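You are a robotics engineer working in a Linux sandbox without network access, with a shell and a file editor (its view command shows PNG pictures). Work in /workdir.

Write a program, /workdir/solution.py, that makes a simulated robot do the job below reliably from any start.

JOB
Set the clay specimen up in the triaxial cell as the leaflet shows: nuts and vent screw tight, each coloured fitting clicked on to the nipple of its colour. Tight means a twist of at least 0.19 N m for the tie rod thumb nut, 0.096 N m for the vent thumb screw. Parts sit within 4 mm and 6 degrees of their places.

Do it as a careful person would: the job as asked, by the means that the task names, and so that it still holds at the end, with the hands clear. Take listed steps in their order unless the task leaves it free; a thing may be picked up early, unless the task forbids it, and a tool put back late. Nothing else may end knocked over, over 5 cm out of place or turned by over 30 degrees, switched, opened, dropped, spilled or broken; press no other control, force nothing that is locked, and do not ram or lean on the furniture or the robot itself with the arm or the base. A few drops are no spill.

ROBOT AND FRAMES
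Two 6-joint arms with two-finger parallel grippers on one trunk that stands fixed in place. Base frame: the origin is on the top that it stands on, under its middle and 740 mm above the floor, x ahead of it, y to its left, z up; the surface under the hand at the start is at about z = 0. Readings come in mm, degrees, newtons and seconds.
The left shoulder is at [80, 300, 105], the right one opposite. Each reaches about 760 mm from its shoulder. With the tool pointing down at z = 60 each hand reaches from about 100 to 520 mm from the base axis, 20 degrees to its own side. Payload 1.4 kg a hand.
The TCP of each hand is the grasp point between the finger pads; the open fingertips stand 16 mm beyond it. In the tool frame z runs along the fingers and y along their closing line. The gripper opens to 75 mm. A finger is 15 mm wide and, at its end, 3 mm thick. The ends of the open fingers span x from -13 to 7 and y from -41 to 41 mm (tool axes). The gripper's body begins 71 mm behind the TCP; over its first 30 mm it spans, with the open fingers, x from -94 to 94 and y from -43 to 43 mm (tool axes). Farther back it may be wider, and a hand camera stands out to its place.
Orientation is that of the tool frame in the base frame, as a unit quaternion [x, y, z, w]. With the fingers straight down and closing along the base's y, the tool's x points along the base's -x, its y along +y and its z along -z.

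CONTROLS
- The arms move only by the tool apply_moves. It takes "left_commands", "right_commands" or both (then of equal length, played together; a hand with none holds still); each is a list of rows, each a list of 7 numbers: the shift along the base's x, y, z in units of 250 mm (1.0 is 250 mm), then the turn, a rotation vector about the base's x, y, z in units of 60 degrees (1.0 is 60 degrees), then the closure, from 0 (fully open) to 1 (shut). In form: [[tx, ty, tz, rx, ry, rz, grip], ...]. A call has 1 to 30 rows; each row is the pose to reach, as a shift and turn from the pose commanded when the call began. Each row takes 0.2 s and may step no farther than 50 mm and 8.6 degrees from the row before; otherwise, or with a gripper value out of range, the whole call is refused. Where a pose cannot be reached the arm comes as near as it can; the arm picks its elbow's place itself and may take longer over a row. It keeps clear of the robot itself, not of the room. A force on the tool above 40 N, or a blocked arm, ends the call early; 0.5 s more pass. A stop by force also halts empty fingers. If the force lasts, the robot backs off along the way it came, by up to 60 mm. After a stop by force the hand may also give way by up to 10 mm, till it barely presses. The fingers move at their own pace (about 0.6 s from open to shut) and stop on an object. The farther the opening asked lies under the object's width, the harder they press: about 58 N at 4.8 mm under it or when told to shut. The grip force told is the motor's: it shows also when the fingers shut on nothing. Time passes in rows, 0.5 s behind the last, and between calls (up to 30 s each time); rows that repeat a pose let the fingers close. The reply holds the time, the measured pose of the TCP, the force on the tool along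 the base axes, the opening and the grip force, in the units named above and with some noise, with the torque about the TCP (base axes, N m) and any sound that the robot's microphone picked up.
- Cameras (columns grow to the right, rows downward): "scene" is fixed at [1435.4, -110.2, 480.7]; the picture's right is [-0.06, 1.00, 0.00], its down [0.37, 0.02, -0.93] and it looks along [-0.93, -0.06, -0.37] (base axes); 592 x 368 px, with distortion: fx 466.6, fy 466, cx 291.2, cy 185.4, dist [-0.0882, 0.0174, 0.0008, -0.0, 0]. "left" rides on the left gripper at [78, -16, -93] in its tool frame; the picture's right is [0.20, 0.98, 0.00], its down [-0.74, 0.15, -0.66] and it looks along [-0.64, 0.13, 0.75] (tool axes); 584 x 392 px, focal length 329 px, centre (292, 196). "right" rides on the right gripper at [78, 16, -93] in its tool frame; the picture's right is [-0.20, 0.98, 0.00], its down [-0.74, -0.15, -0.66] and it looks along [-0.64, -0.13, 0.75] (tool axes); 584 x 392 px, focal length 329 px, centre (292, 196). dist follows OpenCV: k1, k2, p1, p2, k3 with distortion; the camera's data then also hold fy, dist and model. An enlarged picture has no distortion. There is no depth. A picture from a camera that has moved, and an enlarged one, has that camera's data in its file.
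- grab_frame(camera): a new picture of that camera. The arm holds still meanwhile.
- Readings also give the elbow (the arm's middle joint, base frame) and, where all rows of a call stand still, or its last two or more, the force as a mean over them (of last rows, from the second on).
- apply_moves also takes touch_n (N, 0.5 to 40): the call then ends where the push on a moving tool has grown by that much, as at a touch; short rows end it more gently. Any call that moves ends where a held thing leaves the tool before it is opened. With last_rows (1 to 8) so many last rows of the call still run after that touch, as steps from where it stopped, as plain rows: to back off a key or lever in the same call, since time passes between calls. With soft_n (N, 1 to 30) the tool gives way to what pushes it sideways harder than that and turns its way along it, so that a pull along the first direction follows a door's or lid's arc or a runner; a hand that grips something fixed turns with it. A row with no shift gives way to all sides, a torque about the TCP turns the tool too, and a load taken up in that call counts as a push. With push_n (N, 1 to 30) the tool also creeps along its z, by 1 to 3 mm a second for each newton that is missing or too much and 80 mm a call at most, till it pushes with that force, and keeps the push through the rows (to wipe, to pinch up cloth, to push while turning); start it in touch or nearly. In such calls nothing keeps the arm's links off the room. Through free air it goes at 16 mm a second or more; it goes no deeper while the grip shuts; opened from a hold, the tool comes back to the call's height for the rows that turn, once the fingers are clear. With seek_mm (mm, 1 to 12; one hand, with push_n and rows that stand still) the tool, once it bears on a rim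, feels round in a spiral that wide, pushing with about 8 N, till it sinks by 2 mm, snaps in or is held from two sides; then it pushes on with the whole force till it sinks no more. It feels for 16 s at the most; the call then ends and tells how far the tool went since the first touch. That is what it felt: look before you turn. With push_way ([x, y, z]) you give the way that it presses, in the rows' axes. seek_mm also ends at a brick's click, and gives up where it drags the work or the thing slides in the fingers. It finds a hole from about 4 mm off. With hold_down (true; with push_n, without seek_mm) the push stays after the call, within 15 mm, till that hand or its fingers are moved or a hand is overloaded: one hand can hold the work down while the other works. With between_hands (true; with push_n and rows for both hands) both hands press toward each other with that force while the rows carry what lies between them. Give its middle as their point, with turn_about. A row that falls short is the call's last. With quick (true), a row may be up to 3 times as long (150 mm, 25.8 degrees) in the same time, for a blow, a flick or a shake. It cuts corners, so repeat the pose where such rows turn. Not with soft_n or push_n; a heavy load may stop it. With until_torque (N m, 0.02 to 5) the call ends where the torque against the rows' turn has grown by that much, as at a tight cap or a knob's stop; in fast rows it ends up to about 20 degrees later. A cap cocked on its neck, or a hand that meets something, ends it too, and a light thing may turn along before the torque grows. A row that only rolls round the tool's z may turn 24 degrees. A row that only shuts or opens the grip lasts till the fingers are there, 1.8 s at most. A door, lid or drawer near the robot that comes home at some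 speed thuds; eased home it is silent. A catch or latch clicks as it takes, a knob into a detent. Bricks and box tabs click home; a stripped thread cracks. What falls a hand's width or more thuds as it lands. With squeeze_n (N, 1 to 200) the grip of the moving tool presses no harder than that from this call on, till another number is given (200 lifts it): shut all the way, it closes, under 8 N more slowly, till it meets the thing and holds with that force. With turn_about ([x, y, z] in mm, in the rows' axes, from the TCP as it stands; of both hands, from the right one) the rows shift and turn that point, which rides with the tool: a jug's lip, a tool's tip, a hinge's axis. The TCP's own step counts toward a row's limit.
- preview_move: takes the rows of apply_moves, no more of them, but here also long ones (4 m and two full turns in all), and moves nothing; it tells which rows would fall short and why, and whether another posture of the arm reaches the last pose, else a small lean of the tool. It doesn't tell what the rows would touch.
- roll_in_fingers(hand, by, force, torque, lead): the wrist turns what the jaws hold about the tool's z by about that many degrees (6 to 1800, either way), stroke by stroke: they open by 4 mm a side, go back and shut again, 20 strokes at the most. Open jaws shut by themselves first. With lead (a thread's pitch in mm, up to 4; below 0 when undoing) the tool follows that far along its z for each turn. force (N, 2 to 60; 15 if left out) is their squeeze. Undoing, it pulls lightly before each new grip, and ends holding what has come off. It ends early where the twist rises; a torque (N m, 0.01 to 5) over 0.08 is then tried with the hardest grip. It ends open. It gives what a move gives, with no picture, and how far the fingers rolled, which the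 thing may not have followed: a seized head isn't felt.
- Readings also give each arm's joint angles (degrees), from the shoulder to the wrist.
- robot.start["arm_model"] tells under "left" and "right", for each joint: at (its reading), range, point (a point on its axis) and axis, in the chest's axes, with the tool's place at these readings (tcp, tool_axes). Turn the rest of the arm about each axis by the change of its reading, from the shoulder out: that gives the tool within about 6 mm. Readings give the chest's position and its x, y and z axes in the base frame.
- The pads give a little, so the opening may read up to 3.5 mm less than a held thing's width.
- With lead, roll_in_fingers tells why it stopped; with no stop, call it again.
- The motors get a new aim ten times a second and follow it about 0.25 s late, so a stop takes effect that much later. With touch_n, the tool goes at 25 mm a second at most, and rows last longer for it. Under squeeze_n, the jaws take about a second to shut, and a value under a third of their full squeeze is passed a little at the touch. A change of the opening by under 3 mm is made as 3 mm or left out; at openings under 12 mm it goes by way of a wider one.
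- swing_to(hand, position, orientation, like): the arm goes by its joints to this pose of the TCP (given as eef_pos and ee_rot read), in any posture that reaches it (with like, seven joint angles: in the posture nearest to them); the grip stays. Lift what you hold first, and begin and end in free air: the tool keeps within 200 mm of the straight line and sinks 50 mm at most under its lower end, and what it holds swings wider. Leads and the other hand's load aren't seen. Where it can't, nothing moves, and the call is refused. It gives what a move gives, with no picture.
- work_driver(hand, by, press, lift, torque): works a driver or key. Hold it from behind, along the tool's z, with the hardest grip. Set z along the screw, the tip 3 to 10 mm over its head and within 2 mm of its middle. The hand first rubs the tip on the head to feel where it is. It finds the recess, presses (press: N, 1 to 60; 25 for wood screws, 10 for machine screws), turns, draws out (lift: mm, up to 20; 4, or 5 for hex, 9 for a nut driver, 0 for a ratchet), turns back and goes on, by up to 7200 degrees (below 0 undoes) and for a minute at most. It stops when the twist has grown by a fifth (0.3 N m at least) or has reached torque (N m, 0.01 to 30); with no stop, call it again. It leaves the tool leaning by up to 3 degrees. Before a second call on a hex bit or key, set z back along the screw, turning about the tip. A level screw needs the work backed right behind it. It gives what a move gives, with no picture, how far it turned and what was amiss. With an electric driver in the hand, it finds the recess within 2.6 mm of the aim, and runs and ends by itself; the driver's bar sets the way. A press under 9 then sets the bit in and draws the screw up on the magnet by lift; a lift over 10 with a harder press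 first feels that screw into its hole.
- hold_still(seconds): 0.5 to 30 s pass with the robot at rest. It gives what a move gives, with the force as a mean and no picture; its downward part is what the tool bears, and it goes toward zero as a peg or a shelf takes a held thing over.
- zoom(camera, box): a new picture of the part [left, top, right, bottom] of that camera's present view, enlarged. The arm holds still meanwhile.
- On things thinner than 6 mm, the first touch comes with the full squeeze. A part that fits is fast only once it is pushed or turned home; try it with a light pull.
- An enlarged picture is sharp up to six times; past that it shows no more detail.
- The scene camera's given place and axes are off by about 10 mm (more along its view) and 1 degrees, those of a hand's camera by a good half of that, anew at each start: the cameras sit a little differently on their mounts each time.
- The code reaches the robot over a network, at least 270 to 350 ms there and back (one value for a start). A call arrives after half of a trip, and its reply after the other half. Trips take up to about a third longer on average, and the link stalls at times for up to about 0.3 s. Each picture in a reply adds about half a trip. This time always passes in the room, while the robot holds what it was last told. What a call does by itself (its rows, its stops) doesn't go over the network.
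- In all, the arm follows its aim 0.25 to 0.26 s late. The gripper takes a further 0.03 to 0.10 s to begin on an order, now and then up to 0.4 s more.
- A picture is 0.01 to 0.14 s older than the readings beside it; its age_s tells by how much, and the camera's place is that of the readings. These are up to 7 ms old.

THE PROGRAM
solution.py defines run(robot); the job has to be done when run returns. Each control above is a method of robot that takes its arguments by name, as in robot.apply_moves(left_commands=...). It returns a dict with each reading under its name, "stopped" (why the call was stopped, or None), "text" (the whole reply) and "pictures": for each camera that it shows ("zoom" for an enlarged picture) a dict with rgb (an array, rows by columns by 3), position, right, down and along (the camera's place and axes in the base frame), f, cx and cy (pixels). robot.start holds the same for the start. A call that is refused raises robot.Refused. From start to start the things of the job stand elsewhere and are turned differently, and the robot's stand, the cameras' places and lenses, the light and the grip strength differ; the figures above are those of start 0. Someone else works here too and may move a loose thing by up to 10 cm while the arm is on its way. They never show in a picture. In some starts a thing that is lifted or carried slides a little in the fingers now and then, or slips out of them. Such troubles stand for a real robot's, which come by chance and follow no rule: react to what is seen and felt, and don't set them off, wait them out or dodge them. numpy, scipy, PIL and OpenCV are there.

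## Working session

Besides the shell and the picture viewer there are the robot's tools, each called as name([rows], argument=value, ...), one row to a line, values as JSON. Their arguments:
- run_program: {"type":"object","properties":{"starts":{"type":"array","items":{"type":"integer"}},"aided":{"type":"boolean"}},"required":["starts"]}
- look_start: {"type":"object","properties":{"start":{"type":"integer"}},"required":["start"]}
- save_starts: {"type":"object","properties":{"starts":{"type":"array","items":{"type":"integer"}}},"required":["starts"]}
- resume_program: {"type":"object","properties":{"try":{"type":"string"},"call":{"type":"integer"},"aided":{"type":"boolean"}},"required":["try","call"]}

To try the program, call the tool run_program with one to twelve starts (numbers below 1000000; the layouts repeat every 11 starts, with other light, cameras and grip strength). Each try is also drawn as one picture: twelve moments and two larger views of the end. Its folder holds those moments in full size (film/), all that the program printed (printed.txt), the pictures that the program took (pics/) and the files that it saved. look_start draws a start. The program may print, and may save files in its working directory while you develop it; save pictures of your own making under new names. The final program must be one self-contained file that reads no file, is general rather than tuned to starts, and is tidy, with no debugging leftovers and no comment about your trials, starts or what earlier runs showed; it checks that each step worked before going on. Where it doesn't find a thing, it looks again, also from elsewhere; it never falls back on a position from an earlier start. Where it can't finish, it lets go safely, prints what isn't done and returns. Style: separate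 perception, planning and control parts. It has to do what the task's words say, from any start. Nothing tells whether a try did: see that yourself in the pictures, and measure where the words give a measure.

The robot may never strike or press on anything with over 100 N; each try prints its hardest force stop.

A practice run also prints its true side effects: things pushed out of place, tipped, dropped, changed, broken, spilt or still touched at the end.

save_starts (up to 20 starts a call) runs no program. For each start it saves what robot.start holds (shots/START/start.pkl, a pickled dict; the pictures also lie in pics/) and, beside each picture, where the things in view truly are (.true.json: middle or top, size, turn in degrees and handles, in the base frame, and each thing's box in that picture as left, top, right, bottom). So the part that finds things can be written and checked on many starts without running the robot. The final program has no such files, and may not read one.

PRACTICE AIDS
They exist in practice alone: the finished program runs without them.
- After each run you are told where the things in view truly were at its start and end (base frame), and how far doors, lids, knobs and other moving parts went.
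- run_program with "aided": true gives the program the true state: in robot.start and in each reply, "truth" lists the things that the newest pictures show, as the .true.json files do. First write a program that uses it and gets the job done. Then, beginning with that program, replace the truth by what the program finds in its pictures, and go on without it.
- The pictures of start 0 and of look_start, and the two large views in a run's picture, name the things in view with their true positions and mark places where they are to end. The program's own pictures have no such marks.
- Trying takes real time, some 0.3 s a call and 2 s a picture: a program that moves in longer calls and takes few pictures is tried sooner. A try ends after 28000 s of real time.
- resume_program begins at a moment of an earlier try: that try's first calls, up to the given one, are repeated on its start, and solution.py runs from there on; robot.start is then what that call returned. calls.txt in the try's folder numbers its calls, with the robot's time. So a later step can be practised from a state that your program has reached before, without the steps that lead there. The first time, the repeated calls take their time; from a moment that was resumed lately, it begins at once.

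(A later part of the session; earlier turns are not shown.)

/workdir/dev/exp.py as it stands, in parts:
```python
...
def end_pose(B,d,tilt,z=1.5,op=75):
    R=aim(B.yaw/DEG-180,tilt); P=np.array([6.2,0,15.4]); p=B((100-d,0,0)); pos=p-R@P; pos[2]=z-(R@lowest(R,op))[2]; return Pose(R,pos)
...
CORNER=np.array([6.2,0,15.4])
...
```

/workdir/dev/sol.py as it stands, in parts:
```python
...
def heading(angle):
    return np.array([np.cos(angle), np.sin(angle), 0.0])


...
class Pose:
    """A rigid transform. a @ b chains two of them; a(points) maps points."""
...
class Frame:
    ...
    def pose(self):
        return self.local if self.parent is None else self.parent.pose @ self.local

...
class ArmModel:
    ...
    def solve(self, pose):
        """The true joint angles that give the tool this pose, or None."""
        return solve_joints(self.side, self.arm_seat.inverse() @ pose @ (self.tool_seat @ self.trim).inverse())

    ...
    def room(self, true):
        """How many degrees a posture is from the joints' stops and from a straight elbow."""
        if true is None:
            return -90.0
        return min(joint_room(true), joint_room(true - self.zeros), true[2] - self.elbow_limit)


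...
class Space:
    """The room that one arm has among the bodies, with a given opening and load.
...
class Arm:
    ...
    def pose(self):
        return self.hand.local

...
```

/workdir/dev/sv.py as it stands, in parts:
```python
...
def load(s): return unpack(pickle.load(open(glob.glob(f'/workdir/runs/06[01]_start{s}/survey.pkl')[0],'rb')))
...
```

```bash
cd /workdir; grep -l "snap\b\|pulses\|16,22" runs/0[1-3]*_start10/solution.py | tr '\n' ' '; for n in 020 021 022 023 024 025 026 027 028 029 030 035 036 037 038 040 041 042 043 044 045 046 047 048 049 050 051 052 053 054 055 056 057 058 059; do echo "$n: $(wc -l < runs/${n}_start10/solution.py) $(grep -o "restore(robot,'[^']*')" runs/${n}_start10/solution.py) $(grep -o "keep('[^']*')" runs/${n}_start10/solution.py | tr '\n' ' ')"; done
```

```text
runs/022_start10/solution.py runs/024_start10/solution.py runs/025_start10/solution.py runs/026_start10/solution.py runs/027_start10/solution.py runs/029_start10/solution.py runs/030_start10/solution.py runs/032_start10/solution.py runs/033_start10/solution.py runs/034_start10/solution.py 020: 29 restore(robot,'019_start10/s1') keep('s2') 
021: 14 restore(robot,'020_start10/s2') 
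022: 15 restore(robot,'020_start10/s2') 
023: 18 restore(robot,'020_start10/s2') 
024: 21 restore(robot,'020_start10/s2') keep('s3') 
025: 12 restore(robot,'024_start10/s3') 
026: 14 restore(robot,'024_start10/s3') 
027: 26 restore(robot,'024_start10/s3') keep('s4') 
028: 12 restore(robot,'024_start10/s3') 
029: 32 restore(robot,'024_start10/s3') keep('s4') 
030: 32 restore(robot,'024_start10/s3') keep('s4') 
035: 6 restore(robot,'034_start10/s11') keep('s12') keep('s13') 
036: 12 restore(robot,'035_start10/s12') 
037: 13  
038: 7 restore(robot,'035_start10/s12') keep('s13') keep('s14') keep('s15') 
040: 17 restore(robot,'039_start10/s17') keep('s18') keep('s19') keep('s20') 
041: 16 restore(robot,'040_start10/s18') keep('s19') keep('s20') 
042: 14 restore(robot,'041_start10/s20') keep('s21') 
043: 12 restore(robot,'042_start10/s21') keep('s22') 
044: 8 restore(robot,'042_start10/s21') 
045: 14 restore(robot,'042_start10/s21') keep('stuck') keep('s22') 
046: 10 restore(robot,'045_start10/s22') keep('s23') 
047: 7 restore(robot,'046_start10/s23') keep('s24') 
048: 21 restore(robot,'047_start10/s24') keep('s25') 
049: 17 restore(robot,'047_start10/s24') 
050: 17 restore(robot,'047_start10/s24') 
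051: 23 restore(robot,'047_start10/s24') keep('s25') 
052: 20 restore(robot,'051_start10/s25') keep('s26') 
053: 22 restore(robot,'051_start10/s25') keep('s26') 
054: 17 restore(robot,'053_start10/s26') 
055: 11 restore(robot,'051_start10/s25') keep('s27') 
056: 12 restore(robot,'051_start10/s25') keep('s27') 
057: 18 restore(robot,'056_start10/s27') keep('s28') 
058: 18 restore(robot,'056_start10/s27') keep('s28') 
059: 20 restore(robot,'058_start10/s28') keep('s29') 
```

```bash
cd /workdir; for n in 024 030 038 041 042 045 046 047; do echo "#### $n"; tail -n +3 runs/${n}_start10/solution.py; done
```

```text
#### 024
def run(robot):
    x=restore(robot,'020_start10/s2'); a=x.R; rest=x.get('rest'); a.grip(0)
    loc=(35,13,8); p=rest.pose(loc); goal=np.array([560,-260,8.])
    R=best_tip(x,a,[p,p+UP*25],skip=[rest]); P=lowest(R)
    x.go(a,tip_pose(R,p+UP*35-25*heading(0)),15)
    x.look('rest',a,[],rest.pose((35,0,15)),70,anchors=[rest,x.get('pad'),x.get('disc',1)])
    T=tip_pose(R,p)
    a.line(T.shifted(UP*12),8); a.settle(T.shifted(UP*12),P); x.show(a,'over',T.shifted(UP*12))
    for h in range(10,-4,-2): a.steer(T.shifted(UP*h),P)
    print('down',a.pose(P)-p); x.zoom('z0',p,105); x.snap('h0',a)
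    x.keep('s3')
    a.bias[:]=0
    for F in (1.5,3,4):
        a.press(T,P,(0,0,-F),hold=3); print('pressed',F,a.pose(P)-p,a.force,a.lag,a.stopped)
    d=unit(goal-p); x.zoom('z1',p,105)
    for k,f in enumerate((1,2,3,4,5,6)):
        a.press(T,P,np.array([0,0,-4])+f*d,hold=3); print(f,a.pose(P)-p,a.force,a.lag,a.stopped)
        if k%2: x.zoom(f'z{2+k//2}',p,105)
    a.line(a.pose.shifted(UP*40),10); x.zoom('z5',p,105)
#### 030
def run(robot):
    x=restore(robot,'024_start10/s3'); a=x.R; rest=x.get('rest'); a.model.elbow_limit-=4
    a.line(a.pose.shifted((-40,0,50)),10)
    sp=x.get('specimen')
    az=pick(x,a,sp,55,55,(0,0,3),56,squeeze=6,up=45,back=15,half=55,lift=40,weight=.16)
    goal=np.array([525,62,0.]); T=hover(a,goal+UP*15,best_turn(x,a,goal))
    x.go(a,T,10,25); x.look('sp',a,[],goal+UP*40,60)
    set_down(x,a,goal,force=1.5,opening=60,name='spec'); a.line(a.pose.shifted(UP*50-25*unit(a.pose.axis*(1,1,0))),10); x.zoom('sp2',goal+UP*40)
    print(why(x,a,a.pose)); a.grip(0)
    for b in (x.get('pad'),x.get('disc'),x.get('disc',1)): b.attach(rest)
    c=rest.pose((100,-30,0)); az=26
    T=hook_pose(c,az,7); side=heading((az+90)*DEG); S=T.shifted(side*7); P=lowest(T.rot)
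    print('gap',why(x,a,S,0,25))
    x.go(a,S.shifted(UP*40-20*heading(az*DEG)),10,20)
    x.look('rest',a,[],rest.pose((70,0,15)),60,anchors=[rest,x.get('pad'),x.get('disc',1)])
    a.line(S.shifted(UP*12),6); a.settle(S.shifted(UP*12),P)
    for h in range(10,-7,-2): a.steer(S.shifted(UP*h),P)
    print('down',a.pose(P)-S(P)); x.zoom('z0',c,105); x.snap('h0',a); x.keep('s4')
    B=rest.pose; poses=[]
    for k in range(36):
        B=B.turned(UP*DEG,B((-100,0,0))); B=B@Pose(None,(-3.5*np.interp(k,[0,12,25],[.5,.3,.1]),0,0))
        c=B((100,-30,0))
        for az in np.arange(az-1.5,az+3,.5):
            T=hook_pose(c,az,7).shifted(-4*UP)
            if a.model.room(a.model.solve(T))>2 and az>-5 and Space(a.model,[x.get('base')],0,by_hand=[None]).gap(a.model.solve(T.shifted(UP*4)),6)>4: break
        poses.append(T)
    for k in range(0,36,9):
        a.follow(a.postures(poses[k:k+9]),4); print(k,bearing(poses[k+8].axis)/DEG,a.pose(P)-poses[k+8](P),a.force,a.stopped); x.zoom(f'z{1+k//9}',a.pose(P)+(30,-30,0),130)
    print('want',B.pos,B.yaw/DEG)
    a.line(a.pose.shifted(UP*30+10*side),10); x.zoom('z5',a.pose(P)+(30,-30,-30),130)
#### 038
def run(robot):
    x=restore(robot,'035_start10/s12'); a=x.R; base=x.get('base'); d1,d2,sp,pad=x.get('disc',0),x.get('disc',1),x.get('specimen'),x.get('pad')
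    stack(x,a,38,[base],'d1',opening=40.4); x.keep('s13')
    pick(x,a,sp,58,55,corner_g(55,8),54,6,az=20,up=35,back=25,half=70,lift=40,weight=.16); x.keep('s14')
    stack(x,a,46,[base,d1],'sp',opening=40.6); x.keep('s15')
#### 041
def run(robot):
    x=restore(robot,'040_start10/s18'); a=x.R; base=x.get('base'); ch=x.get('chamber'); C=base.pose.pos; anch=[base,x.get('pad'),x.get('specimen')]
    G=lambda z: hover(a,C+UP*z,yaw_for(a,9))
    x.go(a,G(215),10,25); P=foot(a); a.settle(G(215),P,1,3)
    x.look('ch0',a,[],C+UP*215,110,anchors=anch,held=spread(2,(3,3,0))); P=foot(a); print(ch.pose.lean/DEG,ch.local.pos)
    a.settle(G(212),P,1,3); T0=G(212); tr=[]
    for z in range(204,40,-8):
        a.steer(G(z),P,.3,T0); T0=G(z); tr.append((a.pose(P)-T0(P)).round(1))
    print(np.array(tr).T)
    x.look('ch1',a,[],C+UP*60,90,anchors=anch,held=spread(1.5,(2,2,0))); P=foot(a); print(ch.pose.lean/DEG,ch.local.pos); x.keep('s19')
    ok,GG=insert(x,a,C+UP*29,sink=4,name='chamber',yaw=yaw_for(a,9),up=6); x.zoom('z0',C+UP*50,90)
    for F in (2,5,8):
        a.bias[:]=0; a.press(G(22),P,(0,0,-F),hold=2); print(F,ch.pose.pos-C,ch.pose.lean/DEG,sounds(a))
    x.zoom('z1',C+UP*50,90); x.keep('s20')
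#### 042
def run(robot):
    x=restore(robot,'041_start10/s20'); a=x.R; e=x.L; base=x.get('base'); ch=x.get('chamber'); head=x.get('head'); C=base.pose.pos; anch=[base,ch,x.get('pad'),x.get('specimen')]
    x.get('rest').local=upright((746,-230,0),145*DEG)
    a.weight=0; a.press(hover(a,C+UP*22,yaw_for(a,9)),foot(a),(0,0,0)); a.grip(20); x.drop(a); ch.local=upright(C+UP*22); a.line(a.pose.shifted(UP*70),8)
    post_eye(x,e,C+UP*185,anch+[x.get(n) for n in NIPPLES])
    az=-3; g=corner_g(48,8); a.grip(50); T=lambda:tool_at(head.pose((0,0,24)),az,48,g)
    x.go(a,T().shifted(UP*35-15*heading(az*DEG))); x.look('head',a,[head],head.pose((0,0,15)),85,doubt=spread((2,2,0),(0,0,1.5)))
    a.line(T().shifted(UP*20),8); a.line(T(),8); a.settle(T()); x.show(a,'at',T()); a.grip(0,200,hold=5); x.hold(a,head); head.local.pos[1]=0
    a.weight=.5; U=a.pose.shifted(UP*45-30*heading(az*DEG)); a.line(U,8,hold=3); x.show(a,'lifted',U)
    G=lambda z: hover(a,C+UP*z,base.pose.yaw)
    x.go(a,G(214),12,25); a.settle(G(212),foot(a),1,2); x.show(a,'over',G(212))
    x.look('hd0',a,[],C+UP*195,90,anchors=anch,held=spread(1.5,(3,4,1.5)),eye=e); print(head.pose.pos-C,turn_of(head.pose.rot@base.pose.rot.T)/DEG); x.keep('s21')
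#### 045
def run(robot):
    x=restore(robot,'042_start10/s21'); a=x.R; e=x.L; base=x.get('base'); ch=x.get('chamber'); head=x.get('head'); C=base.pose.pos; anch=[base,ch,x.get('pad'),x.get('specimen')]
    in_hand(x,a,'i0')
    G=lambda z: hover(a,C+UP*z,base.pose.yaw); P=foot(a); L=(25,25,58); T0=a.pose
    for z in (210,207,205,205,205): steer6(a,G(z),P,T0,L); T0=G(z); print(z,err6(a,T0,P))
    in_hand(x,a,'i1'); x.look('hd1',a,[],C+UP*195,90,anchors=anch,held=spread(.5,(1,1,.5)),eye=e); P=foot(a); T0=G(205)
    for z in (204,203,202,201,200,199,198,197,196,195,194,193): steer6(a,G(z),P,T0,L,wz=.4 if z>199 else 0); T0=G(z); print(z,err6(a,T0,P))
    x.zoom('z0',C+UP*195,90)
    if head.pose.pos[2]>196: x.keep('stuck'); return
    for z in (190,184,178,172,166,164): a.line(G(z),3); print(z,err6(a,G(z),P),a.lag)
    for w in (.25,0): a.weight=w; a.press(G(164),P,(0,0,0)); print(w,err6(a,G(164),P),sounds(a))
    a.grip(45); x.drop(a); head.local=upright(C+UP*164,base.pose.yaw); a.line(a.pose.shifted(UP*50),10); x.zoom('z1',C+UP*180,90); x.keep('s22')
#### 046
def run(robot):
    x=restore(robot,'045_start10/s22'); a=x.R; e=x.L; base=x.get('base'); ch=x.get('chamber'); head=x.get('head'); C=base.pose.pos; anch=[base,ch,head]
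    w=x.get('washer',0); spot=base.pose((*RODS[0],198))
    pick(x,a,w,1.5,45,corner_g(45,4.5),36,20,up=25,back=10,half=40,lift=35)
    G=onto(x,a,spot,25,anch,'w0',eye=e)
    a.line(G(-15),4); print(w.pose.pos); a.grip(32); x.drop(a); w.local=upright(spot-21*UP); a.line(a.pose.shifted(UP*40),10); x.zoom('z0',spot,50)
    n=x.get('nut',0); pick(x,a,n,11,45,corner_g(45,4.5),40,20,up=25,back=10,half=40,lift=35)
    G=onto(x,a,spot,75,anch+[w],'n0',eye=e); x.zoom('z1',spot,50); x.snap('e1',e,spot,40); x.keep('s23')
#### 047
def run(robot):
    x=restore(robot,'046_start10/s23'); a=x.R; e=x.L; base=x.get('base'); ch=x.get('chamber'); head=x.get('head'); C=base.pose.pos; anch=[base,ch,head]
    w=x.get('washer',0); spot=base.pose((*RODS[0],198)); n0=a.load; x.drop(a); n0.local=upright((243,18,8)); a.line(a.pose.shifted(UP*22),10)
    n=x.get('nut',1); pick(x,a,n,11,45,corner_g(45,4.5),40,20,up=25,back=10,half=40,lift=35)
    G=onto(x,a,spot,65,anch+[w],'n0',eye=e); x.zoom('z1',spot,50); x.snap('e1',e,spot,40); x.keep('s24')
```

```bash
cd /workdir; for n in 051 053 056 058 059; do echo "#### $n"; tail -n +3 runs/${n}_start10/solution.py; done; cat runs/058_start10/printed.txt | cut -c1-220 | head -40
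```

```text
#### 051
def run(robot):
    x=restore(robot,'047_start10/s24'); a=x.R; e=x.L; base=x.get('base'); a.note(robot.start)
    spot=base.pose((*RODS[0],198)); n=a.load; P=foot(a)
    G=lambda az,h=0: hover(a,spot+UP*h,yaw_for(a,az))
    print(*state(a,P,spot)); last=G(65)
    def step(az,f,h=0,say=True):
        nonlocal last
        T=G(az,h); q=a.postures([T])[0]; a.push=levers(a.side,q,P)@np.r_[0,0,-f,0,0,0]
        steer6(a,T,P,last,(8,8,0),wz=0); last=T
        if say: print(az,f,*state(a,P,spot))
    for f,h in ((.5,-3),(1,-2),(2,-1),(3,0),(4,0),(6,0),(4,0)): step(65,f,h,False)
    for az in range(60,-30,-5):
        step(az,4,0,False)
        if a.pose(P)[2]<spot[2]-4: break
    print(az,*state(a,P,spot)); x.zoom('z0',spot,50); x.snap('e0',e,spot,40)
    a.bias[:]=0; spot=np.r_[a.pose(P)[:2],spot[2]]; last=G(az,-10)
    for h,f in((-11,1),(-12,2),(-13,3),(-14,4),(-15,4)):
        a.press(G(az,h),P,(0,0,-f)); print(h,f,*state(a,P,spot))
    x.zoom('z1',spot,50); x.snap('e1',e,spot,40)
    a.press(G(az,a.pose(P)[2]-198),P,(0,0,0)); a.grip(36,20,2); print('open',*state(a,P,spot))
    x.zoom('z2',spot,50); x.snap('e2',e,spot,40); x.keep('s25')
#### 053
def nut_z(x,e,n,name):
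    v=x.snap(name,e,n.pose.pos,45); v.frame=e.camera; v.screens=x.R.fingers+e.fingers
    if isinstance(x.robot,Dry): return
    c=spread((.3,.3,2),0); f=Fit([(v,[n])],{n:c},[]); f.scan(n,c); f.refine(); print('  nut',n.pose.pos,'%.2f/%d'%f.support())
def run(robot):
    x=restore(robot,'051_start10/s25'); a=x.R; e=x.L; base=x.get('base'); a.note(robot.start)
    spot=base.pose((*RODS[0],187)); n=a.load; g=corner_g(46,4.5); x.drop(a); n.local=upright(spot)
    print([ (az,round(a.model.room(a.model.solve(tool_at(spot+UP*11,az,46,g))),1)) for az in range(-60,80,10)])
    hi,lo=70,-35; az=-5
    for to in (20,40,55,70,85,70,40):
        arc(a,spot+UP*11,az,to,46,g,0,8,3); az=to; print(*state(a,g,spot+UP*11),a.joints.round(0))
    for k in range(26):
        c=np.r_[spot[:2],n.pose.pos[2]+11]
        arc(a,c,az,hi,46,g,0,8,1); s0=state(a,g,c)
        a.grip(0,20,4); s1=state(a,g,c)
        arc(a,c,hi,lo,46,g,2,8,1); s2=state(a,g,c); a.press(tool_at(c,lo,46,g),g,(0,0,0),hold=0); a.grip(36,20,2); az=lo
        print(k,s0[0][:3],s1[4],'cw',*s2)
        if k%3==0: nut_z(x,e,n,f'e{k}')
        if abs(s2[0][3]-lo)>3: break
    x.keep('s26')
#### 056
def run(robot):
    x=restore(robot,'051_start10/s25'); a=x.R; e=x.L; base=x.get('base'); a.note(robot.start)
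    ch=x.get('chamber'); head=x.get('head'); anch=[base,ch,head]
    n=a.load; x.drop(a); n.local=upright(base.pose((*RODS[0],187))); a.line(a.pose.shifted(UP*30),15)
    E=e.pose; print(E.pos,e.joints); q=e.posture.copy(); q[0]-=45; e.resync(); e.follow([q],40)
    s=x.get('vent screw'); print(s.pose.pos); a.grip(40)
    pick(x,a,s,40,45,corner_g(45,4.5),40,20,up=25,back=10,half=45,lift=25)
    x.snap('held',a,s.pose((0,0,20)),45)
    spot=head.pose((*VENT_HOLE,13))
    x.go(a,hover(a,spot+UP*40,yaw_for(a,30)),12,35); post_eye(x,e,spot,anch); G=onto(x,a,spot,30,anch,'v0',eye=e,depth=8); x.zoom('z1',spot+UP*20,60); x.snap('e1',e,spot+UP*20,50); x.snap('h1',a,spot+UP*15,50); x.keep('s27')
#### 058
def run(robot):
    x=restore(robot,'056_start10/s27'); a=x.R; e=x.L; base=x.get('base'); a.note(robot.start); head=x.get('head')
    s=a.load; spot=head.pose((*VENT_HOLE,13)); g=corner_g(46,4.5); print(*state(a,foot(a),spot))
    c=spot+UP*38.5; print([(az,round(a.model.room(a.model.solve(tool_at(c,az,46,g))),1)) for az in range(-60,100,10)])
    arc(a,c,30,-30,46,g,1.5,6,1); print(*state(a,g,c)); x.drop(a); s.local=upright(spot-UP*2.2); a.press(tool_at(c,-30,46,g),g,(0,0,0)); a.grip(36,200,1)
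    part_z(x,e,s,'e0',spot+UP*20)
    hi,lo=75,-22; arc(a,c,-30,hi,46,g,0,8,1)
    for k in range(13):
        a.push[:]=0; c=s.pose((0,0,40))
        rows,cl=stroke_rows(a,c,hi,lo,46,g,19,36,23); t=robot.hold_still(seconds=.5)['clock'] if k==0 and not isinstance(robot,Dry) else 0
        if k%3==2:
            m=cl.index(cl[-1]); a.play(rows[:m],cl[:m],quick=True); print('   end',*state(a,g,c),a.squeeze); a.play(rows[m:],cl[m:],quick=True); a.play(rows,cl,quick=True)
        else: a.play(rows*2,cl*2,quick=True)
        print(k,len(rows),*state(a,g,c),a.text.split('\n')[0][:60]); part_z(x,e,s,f'e{k+1}',spot+UP*20)
        if a.stopped: break
    x.keep('s28')
#### 059
def truth(x,word):
    if isinstance(x.robot,Dry): return
    r=x.robot.grab_frame(camera='left'); T=r['truth']; T=T['things'] if isinstance(T,dict) else T
    return [(t['centre'],t['yaw']) for t in T if word in t['name'] and t['centre'][2]>150]
def run(robot):
    x=restore(robot,'058_start10/s28'); a=x.R; e=x.L; base=x.get('base'); head=x.get('head'); ch=x.get('chamber'); anch=[base,ch,head]
    if not isinstance(robot,Dry): a.note(robot.start)
    s=x.get('vent screw'); s.local=upright(head.pose((*VENT_HOLE,5))); g=corner_g(46,4.5); c=s.pose((0,0,41)); az=75
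    for sq in (15,25,35,200):
        arc(a,c,az,40,46,g,0,8,0); a.grip(0,sq,5)
        arc(a,c,40,5,46,g,0,6,2); print(sq,a.squeeze,*state(a,g,c)); az=5; a.grip(36,sq,1); print('    ',truth(x,'vent'))
    a.line(a.pose.shifted(UP*30),15)
    q=e.posture.copy(); E=q.copy(); q[0]-=45; e.follow([q],45)
    r=x.get('ram'); print(r.pose.pos); pick(x,a,r,83,45,corner_g(45,4.5),40,25,up=25,back=10,half=60,lift=45,weight=.1)
    spot=head.pose((0,0,35)); x.go(a,hover(a,spot+UP*20,yaw_for(a,20)),12,35); post_eye(x,e,spot,anch); x.keep('s29')
    G=onto(x,a,spot,20,anch,'r0',eye=e,depth=8); P=foot(a); T0=G(-8)
    for h in range(-12,-58,-5): steer6(a,G(h),P,T0,(8,8,3),wz=0); T0=G(h); print(h,*state(a,P,spot))
    x.zoom('z1',spot,70); x.snap('e1',e,spot,70)
[ 0.7  0.3 -2.3 29.5 47.3] [-0.5  0.9 -0.9  1.1 -1.   0.1] 0.0 2.63 19.2  []
[(-60, -90.0), (-50, -90.0), (-40, -16.0), (-30, np.float64(-0.6)), (-20, np.float64(10.3)), (-10, np.float64(18.5)), (0, np.float64(24.6)), (10, np.float64(28.8)), (20, np.float64(31.4)), (30, np.float64(32.5)), (40, np
[ -0.9  -0.7  -0.4 -29.1  46.1] [-0.1  1.5 -1.5  1.8 -0.6  1.3] 0.01 -0.5 19.2  []
  part [412.62 -89.58 174.3 ] 0.82/166
0 14 [-3.6  0.6 -2.5 74.7 46. ] [-0.4  1.7 -2.9  2.1 -0.8 -0.6] -0.03 -1.9 35.7  [] clock: 1450.5
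  part [412.43 -89.48 173.83] 0.81/225
1 14 [-2.8  1.3 -1.6 74.9 46.2] [-0.4  1.6 -2.7  2.1 -0.5 -0.4] -0.02 -4.2 35.7  [] clock: 1458.5
  part [412.45 -89.34 173.45] 0.83/217
   end [ -0.8  -1.   -1.2 -21.6  46.4] [-0.3  0.3 -0.8  0.4 -0.6  0.6] 0.04 -0.3 19.8  [] 4.9
2 14 [-3.7 -0.  -2.2 74.8 46.3] [-0.2  2.  -3.4  2.4 -0.4 -0.4] -0.02 -2.1 35.7  [] clock: 1468.3
  part [412.48 -89.19 172.77] 0.82/232
3 14 [-2.9 -0.1 -2.3 74.6 46.2] [-0.3  1.8 -3.1  2.4 -0.6 -0.7] -0.07 -3.6 35.7  [] clock: 1476.4
  part [412.52 -89.05 172.24] 0.81/219
4 14 [-3.7 -0.4 -2.4 74.7 46. ] [-0.3  1.8 -3.   2.  -0.6 -0.5] -0.03 -1.9 35.7  [] clock: 1484.4
  part [412.5 -88.9 171.7] 0.82/232
   end [ -1.1  -1.3  -1.3 -21.7  46.4] [-0.3  0.5 -1.1  0.5 -0.5  0.4] 0.04 -0.6 19.5  [] 4.5
5 14 [-3.5  0.4 -2.3 74.9 46.3] [-0.2  1.7 -3.   2.2 -0.3 -0.4] -0.04 -2.1 35.7  [] clock: 1494.2
  part [412.57 -88.78 171.15] 0.82/232
6 14 [-3.9 -0.  -2.3 75.  46.2] [-0.2  1.8 -3.   2.  -0.3 -0.2] -0.06 -2.0 35.7  [] clock: 1502.1
  part [412.54 -88.67 170.61] 0.82/231
7 14 [-3.2 -0.5 -2.1 74.5 46.1] [-0.3  1.9 -3.1  2.3 -0.8 -0.7] -0.02 -0.2 35.7  [] clock: 1510.0
  part [412.74 -88.49 170.02] 0.82/233
   end [ -1.7  -1.5  -1.7 -21.5  46.2] [-0.3  0.3 -0.9  0.2 -0.5  0.7] 0.01 0.6 19.8  [] 4.6
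8 14 [-4.3  0.1 -2.8 74.9 46.2] [-0.3  2.  -3.4  2.4 -0.4 -0.3] -0.06 -2.2 35.7  [] clock: 1519.7
  part [412.53 -88.49 169.49] 0.82/232
9 14 [-1.8  0.9 -1.6 74.8 46.2] [-0.4  1.4 -2.4  2.  -0.6 -0.4] -0.04 -3.3 35.7  [] clock: 1527.9
  part [412.5  -88.43 169.2 ] 0.92/228
10 14 [-3.9 -0.5 -2.5 74.7 46. ] [-0.3  1.9 -3.2  2.2 -0.7 -0.4] -0.02 -1.7 36.0  [] clock: 1535.8
  part [412.4  -88.42 168.34] 0.83/234
   end [  0.5  -2.5  -0.8 -21.7  46.6] [-0.   0.5 -1.1  0.9 -0.6  0.8] 0.07 -0.2 19.8  [] 4.3
11 14 [-2.   0.4 -1.4 74.9 46.3] [-0.2  1.6 -2.7  2.3 -0.5 -0.3] -0.01 -3.8 36.3  [] clock: 1545.5
  part [412.5  -88.27 168.46] 0.95/243
12 14 [-2.8  0.2 -2.2 74.8 46.2] [-0.3  1.7 -2.9  2.2 -0.5 -0.4] -0.05 -1.8 36.3  [] clock: 1553.9
  part [413.34 -87.94 168.35] 0.83/234
kept s28 at clock 1556.0
```

```bash
cd /workdir; for n in 016 017 018 019 020 040; do echo "#### $n"; tail -n +3 runs/${n}_start10/solution.py | cut -c1-260; done; cat runs/019_start10/printed.txt | cut -c1-200 | tail -32
```

```text
#### 016
def run(robot):
    x=X(robot); out=[]; a=x.L
    x.go(a,Pose(aim(-30,30),(420,20,130))); P=a.command
    for ax in range(3):
        seq=[*np.arange(0,4.1,.5),*np.arange(3.5,-4.1,-.5),*np.arange(-3.5,.1,.5)]
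        for i,s in enumerate(seq):
            T=P.shifted(np.eye(3)[ax]*s); a.send([T]); r=robot.hold_still(seconds=.5) if i%8==7 else None
            out.append(dict(ax=ax,s=s,cmd=solve_joints('left',T),q=a.joints.copy(),pos=a.read.pos-P.pos,F=a.force,T=a.torque,later=r and np.array(r['left_eef_pos'])-P.pos))
    print(a.text)
    pickle.dump(out,open('lag.pkl','wb'))
#### 017
def run(robot):
    x=X(robot); out=[]; a=x.L
    def raw(r=None): return None
    log=[]
    orig=a.note
    def note(r):
        orig(r); log.append(dict(tag=tag[0],pos=r['left_eef_pos'],rot=r['left_ee_rot'],q=np.delete(r['left_joint angles'],2),F=a.force,T=a.torque,stopped=r.get('stopped')))
    tag=['go']; a.note=note
    def move(q,n=3,hold=1,t=''):
        q0=solve_joints('left',a.command); tag[0]=t
        a.send([tool_pose('left',q0+(q-q0)*(i+1)/n) for i in range(n)]+[tool_pose('left',q)]*hold); log[-1]['cmd']=q; log[-1]['dq']=q-q0
    x.go(a,Pose(aim(-30,30),(420,60,150))); Q=solve_joints('left',a.command)
    for j in (1,2,0,3):
        e=np.eye(6)[j]
        for amp,n in ((2,1),(2,4),(1.2,1),(3,8)):
            for k in range(2):
                for s in (1,-1):
                    move(Q+s*amp*e,2,0,'away'); move(Q+e*0.07*k,n,1,f'j{j} {amp} {n} {-s}')
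    rng=np.random.default_rng(0)
    for i in range(16):
        move(Q+rng.normal(size=6)*(3,2,2,3,3,4),5,1,'rand')
    # desync then swing
    P=a.command; a.send([P.shifted((8,0,6))]); a.command=P
    T=tool_pose('left',Q); tag[0]='swing'
    r=robot.swing_to(hand='left',position=T.pos.tolist(),orientation=Rotation.from_matrix(T.rot).as_quat().tolist(),like=np.insert(Q,2,0).tolist()); a.note(r); a.command=T; log[-1]['cmd']=Q; log[-1]['dq']=Q*0
    print(r['text'])
    for i in range(8):
        move(Q+rng.normal(size=6)*(3,2,2,3,3,4),5,1,'rand2')
    for p,az,t in (((300,150,60),0,0),((600,100,120),-20,45),((380,0,300),-40,45),((200,150,150),-40,10),((450,250,60),0,10)):
        x.go(a,Pose(aim(az,t),p).shifted(UP*30)); Q=solve_joints('left',a.command)
        for s in (1,-1,1,-1):
            move(Q+s*np.array([1.5,1,1,2,2,2]),4,1,f'far {p}')
    pickle.dump(log,open('lag.pkl','wb'))
#### 018
def run(robot):
    x=X(robot); a=x.L; rng=np.random.default_rng(1); res={}
    def cmd(q,n=1,hold=0):
        q0=solve_joints('left',a.command); a.send([tool_pose('left',q0+(q-q0)*(i+1)/n) for i in range(n)]+[tool_pose('left',q)]*hold)
    for p,az,t in (((480,60,60),-30,30),((400,30,220),-35,30),((400,30,250),-35,45)):
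        x.go(a,Pose(aim(az,t),p).shifted(UP*20))
        for rep in range(4):
            for mode in ('cart','wrist','wrist+take','j2'):
                G=Pose(aim(az,t),p+rng.normal(size=3)*5)
                a.line(G.shifted(UP*25+rng.normal(size=3)*5),15); a.line(G.shifted(UP*9),6)
                bias=np.zeros(6); errs=[]
                q0=solve_joints('left',a.command)
                for k,h in enumerate([9,9,9,8,7,6,5,4,3,2,1,0]):
                    T,P,A=arm_chain('left',a.joints); J=np.c_[np.cross(A,T.pos-P)*DEG,A].T
                    miss=G.pos-a.pose.pos; miss[2]=0
                    want=a.model.reading(a.model.solve(G.shifted(UP*h)))
                    if mode=='cart': bias+=0.6*np.linalg.solve(J,np.r_[miss,0,0,0])
                    else:
                        dq=np.linalg.solve(J[:2,3:5],miss[:2])
                        if mode=='wrist': bias[3:5]+=0.6*dq
                        else:
                            lag=(solve_joints('left',a.command)-a.joints)[3:5]
                            take=np.where(np.abs(dq)>.06,np.sign(dq)*np.maximum(0,.08-np.sign(dq)*lag),0) if mode=='wrist+take' else 0
                            bias[3:5]+=(0.5 if mode=='wrist+take' else .8)*dq+.5*take
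                    if mode=='j2':
                        if k==0: w0=want
                        s=np.linalg.solve(J[:3][:,[1,3,4]],[0,0,h-9]); want=w0.copy(); want[[1,3,4]]+=s
                    cmd(want+bias); errs.append(a.pose.pos-G.pos-UP*h)
                res.setdefault((p,mode),[]).append(errs)
    for k,v in res.items():
        v=np.array(v); print(k,'lat rms per step',np.sqrt((v[:,:,:2]**2).sum(2).mean(0)).round(1),'z last',v[:,-1,2].round(1))
#### 019
def run(robot):
    x=X(robot); a=x.L; base=x.get('base')
    for c in ('red','blue','yellow'):
        b=x.get(c); h=FITTING_HEIGHT[c]-10; tilt=dict(yellow=25,blue=30,red=38)[c]; g=(0,0,2)
        pick(x,a,b,h,tilt,g,40)
        N=base.pose([*NIPPLES[c],NIPPLE_TOP])
        az=best_az(x,a,N+UP*(h-13),tilt,g,34,(0,30),skip=[b])
        x.go(a,tool_at(N+UP*(h+25),az,tilt,g),10)
        a.line(hover_for(a,N+UP*7),8)
        x.look(f'{c}0',a,[],N,55,anchors=[base])
        ok,G=insert(x,a,N,name=c); P=foot(a); a.bias[:]=0
        for f in (4,8,12,16,20,25,30,36):
            a.press(G.shifted(UP*(b.pose.pos[2]-N[2]-1)),P,[0,0,-f]); print(f'   push {f} foot',b.pose.pos-N,round(b.pose.lean/DEG,2),a.force,sounds(a))
            if 'click' in a.text or a.stopped: break
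        x.zoom(f'{c}_end',N)
        a.press(a.pose,P,[0,0,0]); x.show(a,'unloaded'); print('   foot',b.pose.pos-N)
        T=a.pose; a.press(T,P,[0,0,4]); print('   pulled foot',b.pose.pos-N); a.press(T,P,[0,0,0])
        a.grip(34); x.drop(a); x.show(a,'open'); a.line(a.pose.shifted(UP*50)); x.zoom(f'{c}_free',N)
    x.keep('s1')
#### 020
def run(robot):
    x=restore(robot,'019_start10/s1'); a=x.L; base=x.get('base'); b=x.get('red')
    N=base.pose([*NIPPLES['red'],NIPPLE_TOP]); b.local=upright(N-UP*11); x.get('blue').local=upright(base.pose([*NIPPLES['blue'],NIPPLE_FOOT])); x.get('yellow').local=upright(base.pose([*NIPPLES['yellow'],NIPPLE_FOOT]))
    T=tool_at(N+UP*13,-55,38,(0,0,2)); a.grip(34); x.go(a,T.shifted(UP*40),6); x.look('red',a,[],N,55,anchors=[base,b]); a.line(T,8); a.settle(T); a.grip(0,hold=6); x.hold(a,b); P=foot(a); T=a.pose
    def pulse(f,rows,**k):
        a.press(T,P,[0,0,-10]); q=a.postures([T])[0]; q0=a.aim; p0=a.push
        a.push=levers('left',q,tool_pose('left',q)(P))@[0,0,-f,0,0,0]; q1=a.aim_for(q); a.push=p0
        up=[q0+(q1-q0)*(i+1)/rows for i in range(rows)]
        a.play(up+[q1]*2+up[-2::-1]+[q0],**k); print('pulse',f,rows,a.force,sounds(a)); 
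        a.press(T,P,[0,0,0]); print('  foot',b.pose.pos-N)
    pulse(16,2); pulse(22,3); pulse(28,4); pulse(36,5); pulse(46,3,quick=True)
    a.grip(34); x.drop(a); a.line(a.pose.shifted(UP*50)); x.zoom('red_free',N)
    x.go(a,Pose(aim(30,10),(300,400,150)))
    a=x.R; ch=x.get('chamber'); rest=x.get('rest')
    pick(x,a,ch,132,45,(0,0,0),26,off=-42,az=0,half=90,up=30,lift=10); a.weight=.27
    a.line(a.pose.shifted(UP*15)); x.show(a,'held'); x.zoom('ch_held',ch.pose.pos+UP*70,130)
    goal=np.array((380,120,0.)); x.go(a,tool_at(goal+UP*160-42*heading(135*DEG),45,45),12)
    x.look('ch',a,[],ch.pose.pos+UP*80,110,held=spread((2,2,2),(3,3,0)))
    set_down(x,a,goal,opening=26,name='chamber'); a.line(a.pose.shifted(UP*35)); x.keep('s2')
    R=aim(-5,58)@rot_z(80*DEG); tip=lowest(R); p=rest.pose([0,22,8]); T=Pose(R,p-R@tip); a.grip(0)
    x.go(a,T.shifted(UP*30),8); x.look('rest',a,[rest],p,80,doubt=spread((3,3,0),(0,0,2)),anchors=[b for b in x.W if b.name in('disc','pad')])
    p=rest.pose([0,22,8]); T=Pose(R,p-R@tip); a.line(T.shifted(UP*4),6); a.settle(T.shifted(UP*4),tip); a.line(T,3); a.bias[:]=0
    a.press(T,tip,(0,0,-6)); print('tip',a.pose(tip)-p,a.force); x.zoom('rest0',p,140)
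    d=unit([-1,.15,0])
    for s in (0,10,25,40):
        a.press(T.shifted(d*s),tip,d*3-UP*6); print(s,'tip',a.pose(tip)-p,a.force); x.zoom(f'rest1_{s}',p,140)
    a.press(a.pose,tip,(0,0,0)); a.line(a.pose.shifted(UP*30)); x.zoom('rest2',p,140)
#### 040
def run(robot):
    x=restore(robot,'039_start10/s17'); a=x.R; base=x.get('base'); ch=x.get('chamber'); C=base.pose.pos; anch=[base,x.get('pad'),x.get('specimen')]
    pick(x,a,ch,128,55,corner_g(55,0),26,200,az=30,off=-42,up=32,back=0,half=75,lift=30,weight=.27); x.keep('s18')
    G=lambda z: hover(a,C+UP*z,yaw_for(a,9))
    x.go(a,G(215),10,25); P=foot(a); a.settle(G(215),P,1,3)
    x.look('ch0',a,[],C+UP*215,110,anchors=anch,held=spread(2,(3,3,0))); P=foot(a); print(ch.pose.lean/DEG,ch.local.pos)
    a.settle(G(212),P,1,3); T0=G(212); tr=[]
    for z in range(204,40,-8):
        a.steer(G(z),P,.3,T0); T0=G(z); tr.append((a.pose(P)-T0(P)).round(1))
    print(np.array(tr).T)
    x.look('ch1',a,[],C+UP*60,90,anchors=anch,held=spread(1.5,(2,2,0))); P=foot(a); print(ch.pose.lean/DEG,ch.local.pos); x.keep('s19')
    ok,GG=insert(x,a,C+UP*29,sink=4,name='chamber',yaw=yaw_for(a,9),up=6); x.zoom('z0',C+UP*50,90)
    for F in (2,5,8):
        a.bias[:]=0; a.press(G(22),P,(0,0,-F),hold=2); print(F,ch.pose.pos-C,ch.pose.lean/DEG,sounds(a))
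    x.zoom('z1',C+UP*50,90); x.keep('s20')
   push 16 foot [  0.56  -1.62 -10.52] 0.77 [-0.2 -1.  16.3] []
   push 20 foot [ -0.09  -1.6  -10.52] 0.72 [-2.6  2.4 18.1] ['heard: snap']
   push 25 foot [ -1.18  -1.36 -11.54] 0.78 [-0.8  1.  25.4] []
   push 30 foot [ -1.25  -1.42 -15.77] 0.87 [ 0.1 -0.3 27.8] []
   push 36 foot [ 4.9  -7.05 -0.13] 2.58 [ 1.1 -0.5  3.6] ['stopped in row 1 (left hand): the arm was blocked; the commanded pose is now the measured one']
unloaded pos [450.15 -35.13  50.89]  lag [ 0.05 -0.73 -1.   -0.67  0.12  0.05] F [-2.2  2.9 -1.7] T [-0.08 -0.03  0.02] w 19.8 53.1 
   foot [ -1.76  -1.57 -13.13]
   pulled foot [ -2.28  -1.05 -14.14]
open pos [447.46 -32.48  45.7 ]  lag [-0.04 -0.05 -0.89  0.07 -0.05  0.  ] F [0.16 0.28 1.55] T [ 0.    0.   -0.01] w 33.6 0.0 
  best az [  1.5  -20.    25.    44.12]
  look pickyell2 hand [-1.23  1.07 -0.08  0.35  0.11 -0.02] sd [0.19 0.03 0.13] 
  look pickyell2 yellow [-1.19  0.52 -0.    0.    0.   -0.  ] sd [0.17 0.03 0.  ] [[0.86, 306.0], [0.83, 127.0]]
at yellow pos [453.16 173.83  41.82] err [-0.    0.41  0.01] [-0.3  -0.09  0.09] lag [ 0.04  0.41 -0.12  0.08 -0.19 -0.05] F [-0.6  0.2  0.9] T [ 0.01 -0.02 -0.02] w 39.6 0.1 
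gripped pos [452.95 173.87  41.64] err [-0.21  0.46 -0.17] [-0.27  0.    0.09] lag [ 0.06  0.34 -0.07 -0.02 -0.19 -0.05] F [-1.29  0.62  0.07] T [-0.02 -0.01 -0.02] w 20.1 53.3 
lifted pos [450.86 173.9   77.05]  lag [ 0.05 -0.59 -0.38  0.08  0.07  0.02] F [ 0.1 -0.1 -1.6] T [-0.02 -0.03  0.03] w 20.1 53.1 
  best az [  0.99 -40.    12.43  36.21]
  look yellow0 hand [ 0.47  0.47  1.    0.67 -0.32  0.36] sd [0.1  0.07 0.07] 
  look yellow0 yellow [ 0.47  0.17  1.25  0.11  2.5  -0.  ] sd [0.13 0.05 0.08] [[0.99, 163.0], [0.44, 53.0]]
 insert yellow [[0.6, -0.1, 4.5], [0.9, -0.4, 4.3], [-0.2, 0.8, 1.5], [-0.2, 0.7, -0.1], [-0.0, 0.7, -0.1], [0.6, 0.1, -0.1], [0.6, -0.7, -2.0], [0.5, -0.4, -3.8]]
   push 4 foot [  1.13  -0.76 -10.14] 0.08 [ 0.9 -0.3  3.7] []
   push 8 foot [  1.28  -0.82 -10.36] 0.4 [ 1.1 -1.2  9. ] []
   push 12 foot [ 1.74 -1.31 -9.77] 0.49 [-1.9  1.7 11.2] []
   push 16 foot [  1.85  -1.42 -10.05] 0.51 [ 0.3 -0.4 16.1] []
   push 20 foot [  0.69  -0.81 -10.55] 0.36 [-1.2  2.  18. ] ['heard: snap']
   push 25 foot [ -1.41  -0.56 -12.2 ] 0.12 [-2.1  2.  22. ] []
   push 30 foot [ -1.33  -0.93 -15.47] 0.26 [ 1.1 -1.5 29.6] []
   push 36 foot [ 3.99 -6.53 -2.43] 2.21 [ 0.5 -0.1  4.1] ['stopped in row 4 (left hand): the arm was blocked; the commanded pose is now the measured one']
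unloaded pos [409.17  -4.66  67.4 ]  lag [ 0.07 -0.91 -0.44 -0.95 -0.08  0.07] F [-1.3  1.4 -0.5] T [-0.04 -0.01  0.05] w 20.1 52.9 
   foot [ -1.66  -0.92 -12.48]
   pulled foot [ -2.35  -0.42 -13.33]
open pos [406.44  -1.92  58.5 ]  lag [ 0.06 -0.75 -0.63 -0.12 -0.09 -0.02] F [-0.19  0.18  0.62] T [ 0.    0.02 -0.02] w 33.9 0.1 
kept s1
```

View /workdir/start0/pics/000_scene.png

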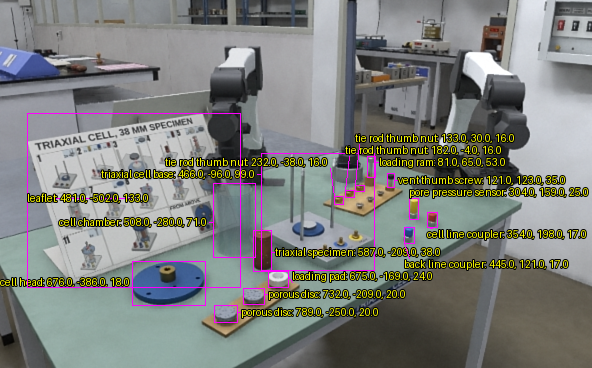

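```bash
cd /workdir
cat > dev/f1.py <<'E'
from sv import *
M=pickle.load(open('models.pkl','rb'))
def ta(p,az,t): return Pose(aim(az,t),p)@Pose(None,-CORNER)
for s in range(11,22):
    W,cam,_=pickle.load(open(f'sw{s}.pkl','rb')); m=M[s,'right'][0]
    g=lambda n:[b for b in W if b.name==n]
    rest=g('rest')[0]; W2=[b for b in W if b.name not in('chamber','specimen')]
    out=[]
    for name,p,op,skip in(('pad',rest.pose((70,0,18)),54,g('pad')),('post',rest.pose((70,0,9.5)),40,g('pad')),('mid',rest.pose((0,0,17)),54,g('pad')+g('disc')[1:]),('head',g('head')[0].pose((0,0,16)),50,g('head'))):
        sp=Space(m,[b for b in W2 if b not in skip],op,by_hand=[None,rest]); res=[(-99,0,0,0)]
        for t in range(36,54):
            for az in range(-40,60,4):
                qs=[m.solve(ta(p+UP*h-heading(az*DEG)*h/2,az,t)) for h in(0,30)]; r=min(map(m.room,qs))
                if r>-15:
                    gp=sp.gap(qs[0],10)
                    if gp>4: res.append((round(r),az,t,round(gp)))
        out.append(f'{name} {max(res)}')
    sp=Space(m,W2,75,by_hand=[None,rest]); r=max((round(m.room(q)),t) for t in range(20,46) for q in [m.solve(end_pose(rest.pose,14,t))])
    print(s%11,*out,'end',r,'lim',round(m.elbow_limit))
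E
cd dev; OMP_NUM_THREADS=1 timeout 550 python3 f1.py
```

```text
0 pad (33, 16, 53, 10) post (32, 20, 52, 6) mid (7, 8, 53, 10) head (36, -4, 53, 9) end (-90, 45) lim 41
1 pad (28, 16, 53, 10) post (26, 24, 52, 6) mid (0, 12, 53, 10) head (33, -32, 53, 5) end (-90, 45) lim 41
2 pad (24, 16, 53, 10) post (23, 16, 52, 6) mid (5, 12, 53, 10) head (58, 0, 53, 9) end (-90, 45) lim 32
3 pad (28, 12, 53, 10) post (27, 12, 52, 6) mid (12, 8, 53, 10) head (56, -4, 53, 9) end (-90, 45) lim 32
4 pad (50, 24, 53, 8) post (50, 24, 52, 6) mid (34, 12, 53, 10) head (56, 0, 53, 9) end (2, 45) lim 35
5 pad (35, 16, 53, 5) post (33, 20, 52, 6) mid (16, 12, 53, 10) head (41, 0, 53, 9) end (-90, 45) lim 41
6 pad (39, 28, 53, 8) post (38, 28, 52, 6) mid (22, 16, 53, 10) head (49, 0, 53, 9) end (-90, 45) lim 33
7 pad (19, 12, 53, 10) post (18, 12, 52, 6) mid (-11, 4, 53, 10) head (31, 0, 53, 9) end (-36, 45) lim 53
8 pad (16, 16, 53, 10) post (15, 16, 52, 6) mid (10, 12, 53, 10) head (62, 0, 53, 9) end (-90, 45) lim 36
9 pad (8, 16, 53, 10) post (7, 12, 52, 6) mid (-99, 0, 0, 0) head (38, -4, 53, 9) end (-90, 45) lim 49
10 pad (-99, 0, 0, 0) post (-99, 0, 0, 0) mid (-99, 0, 0, 0) head (19, -4, 53, 5) end (-90, 45) lim 63
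```

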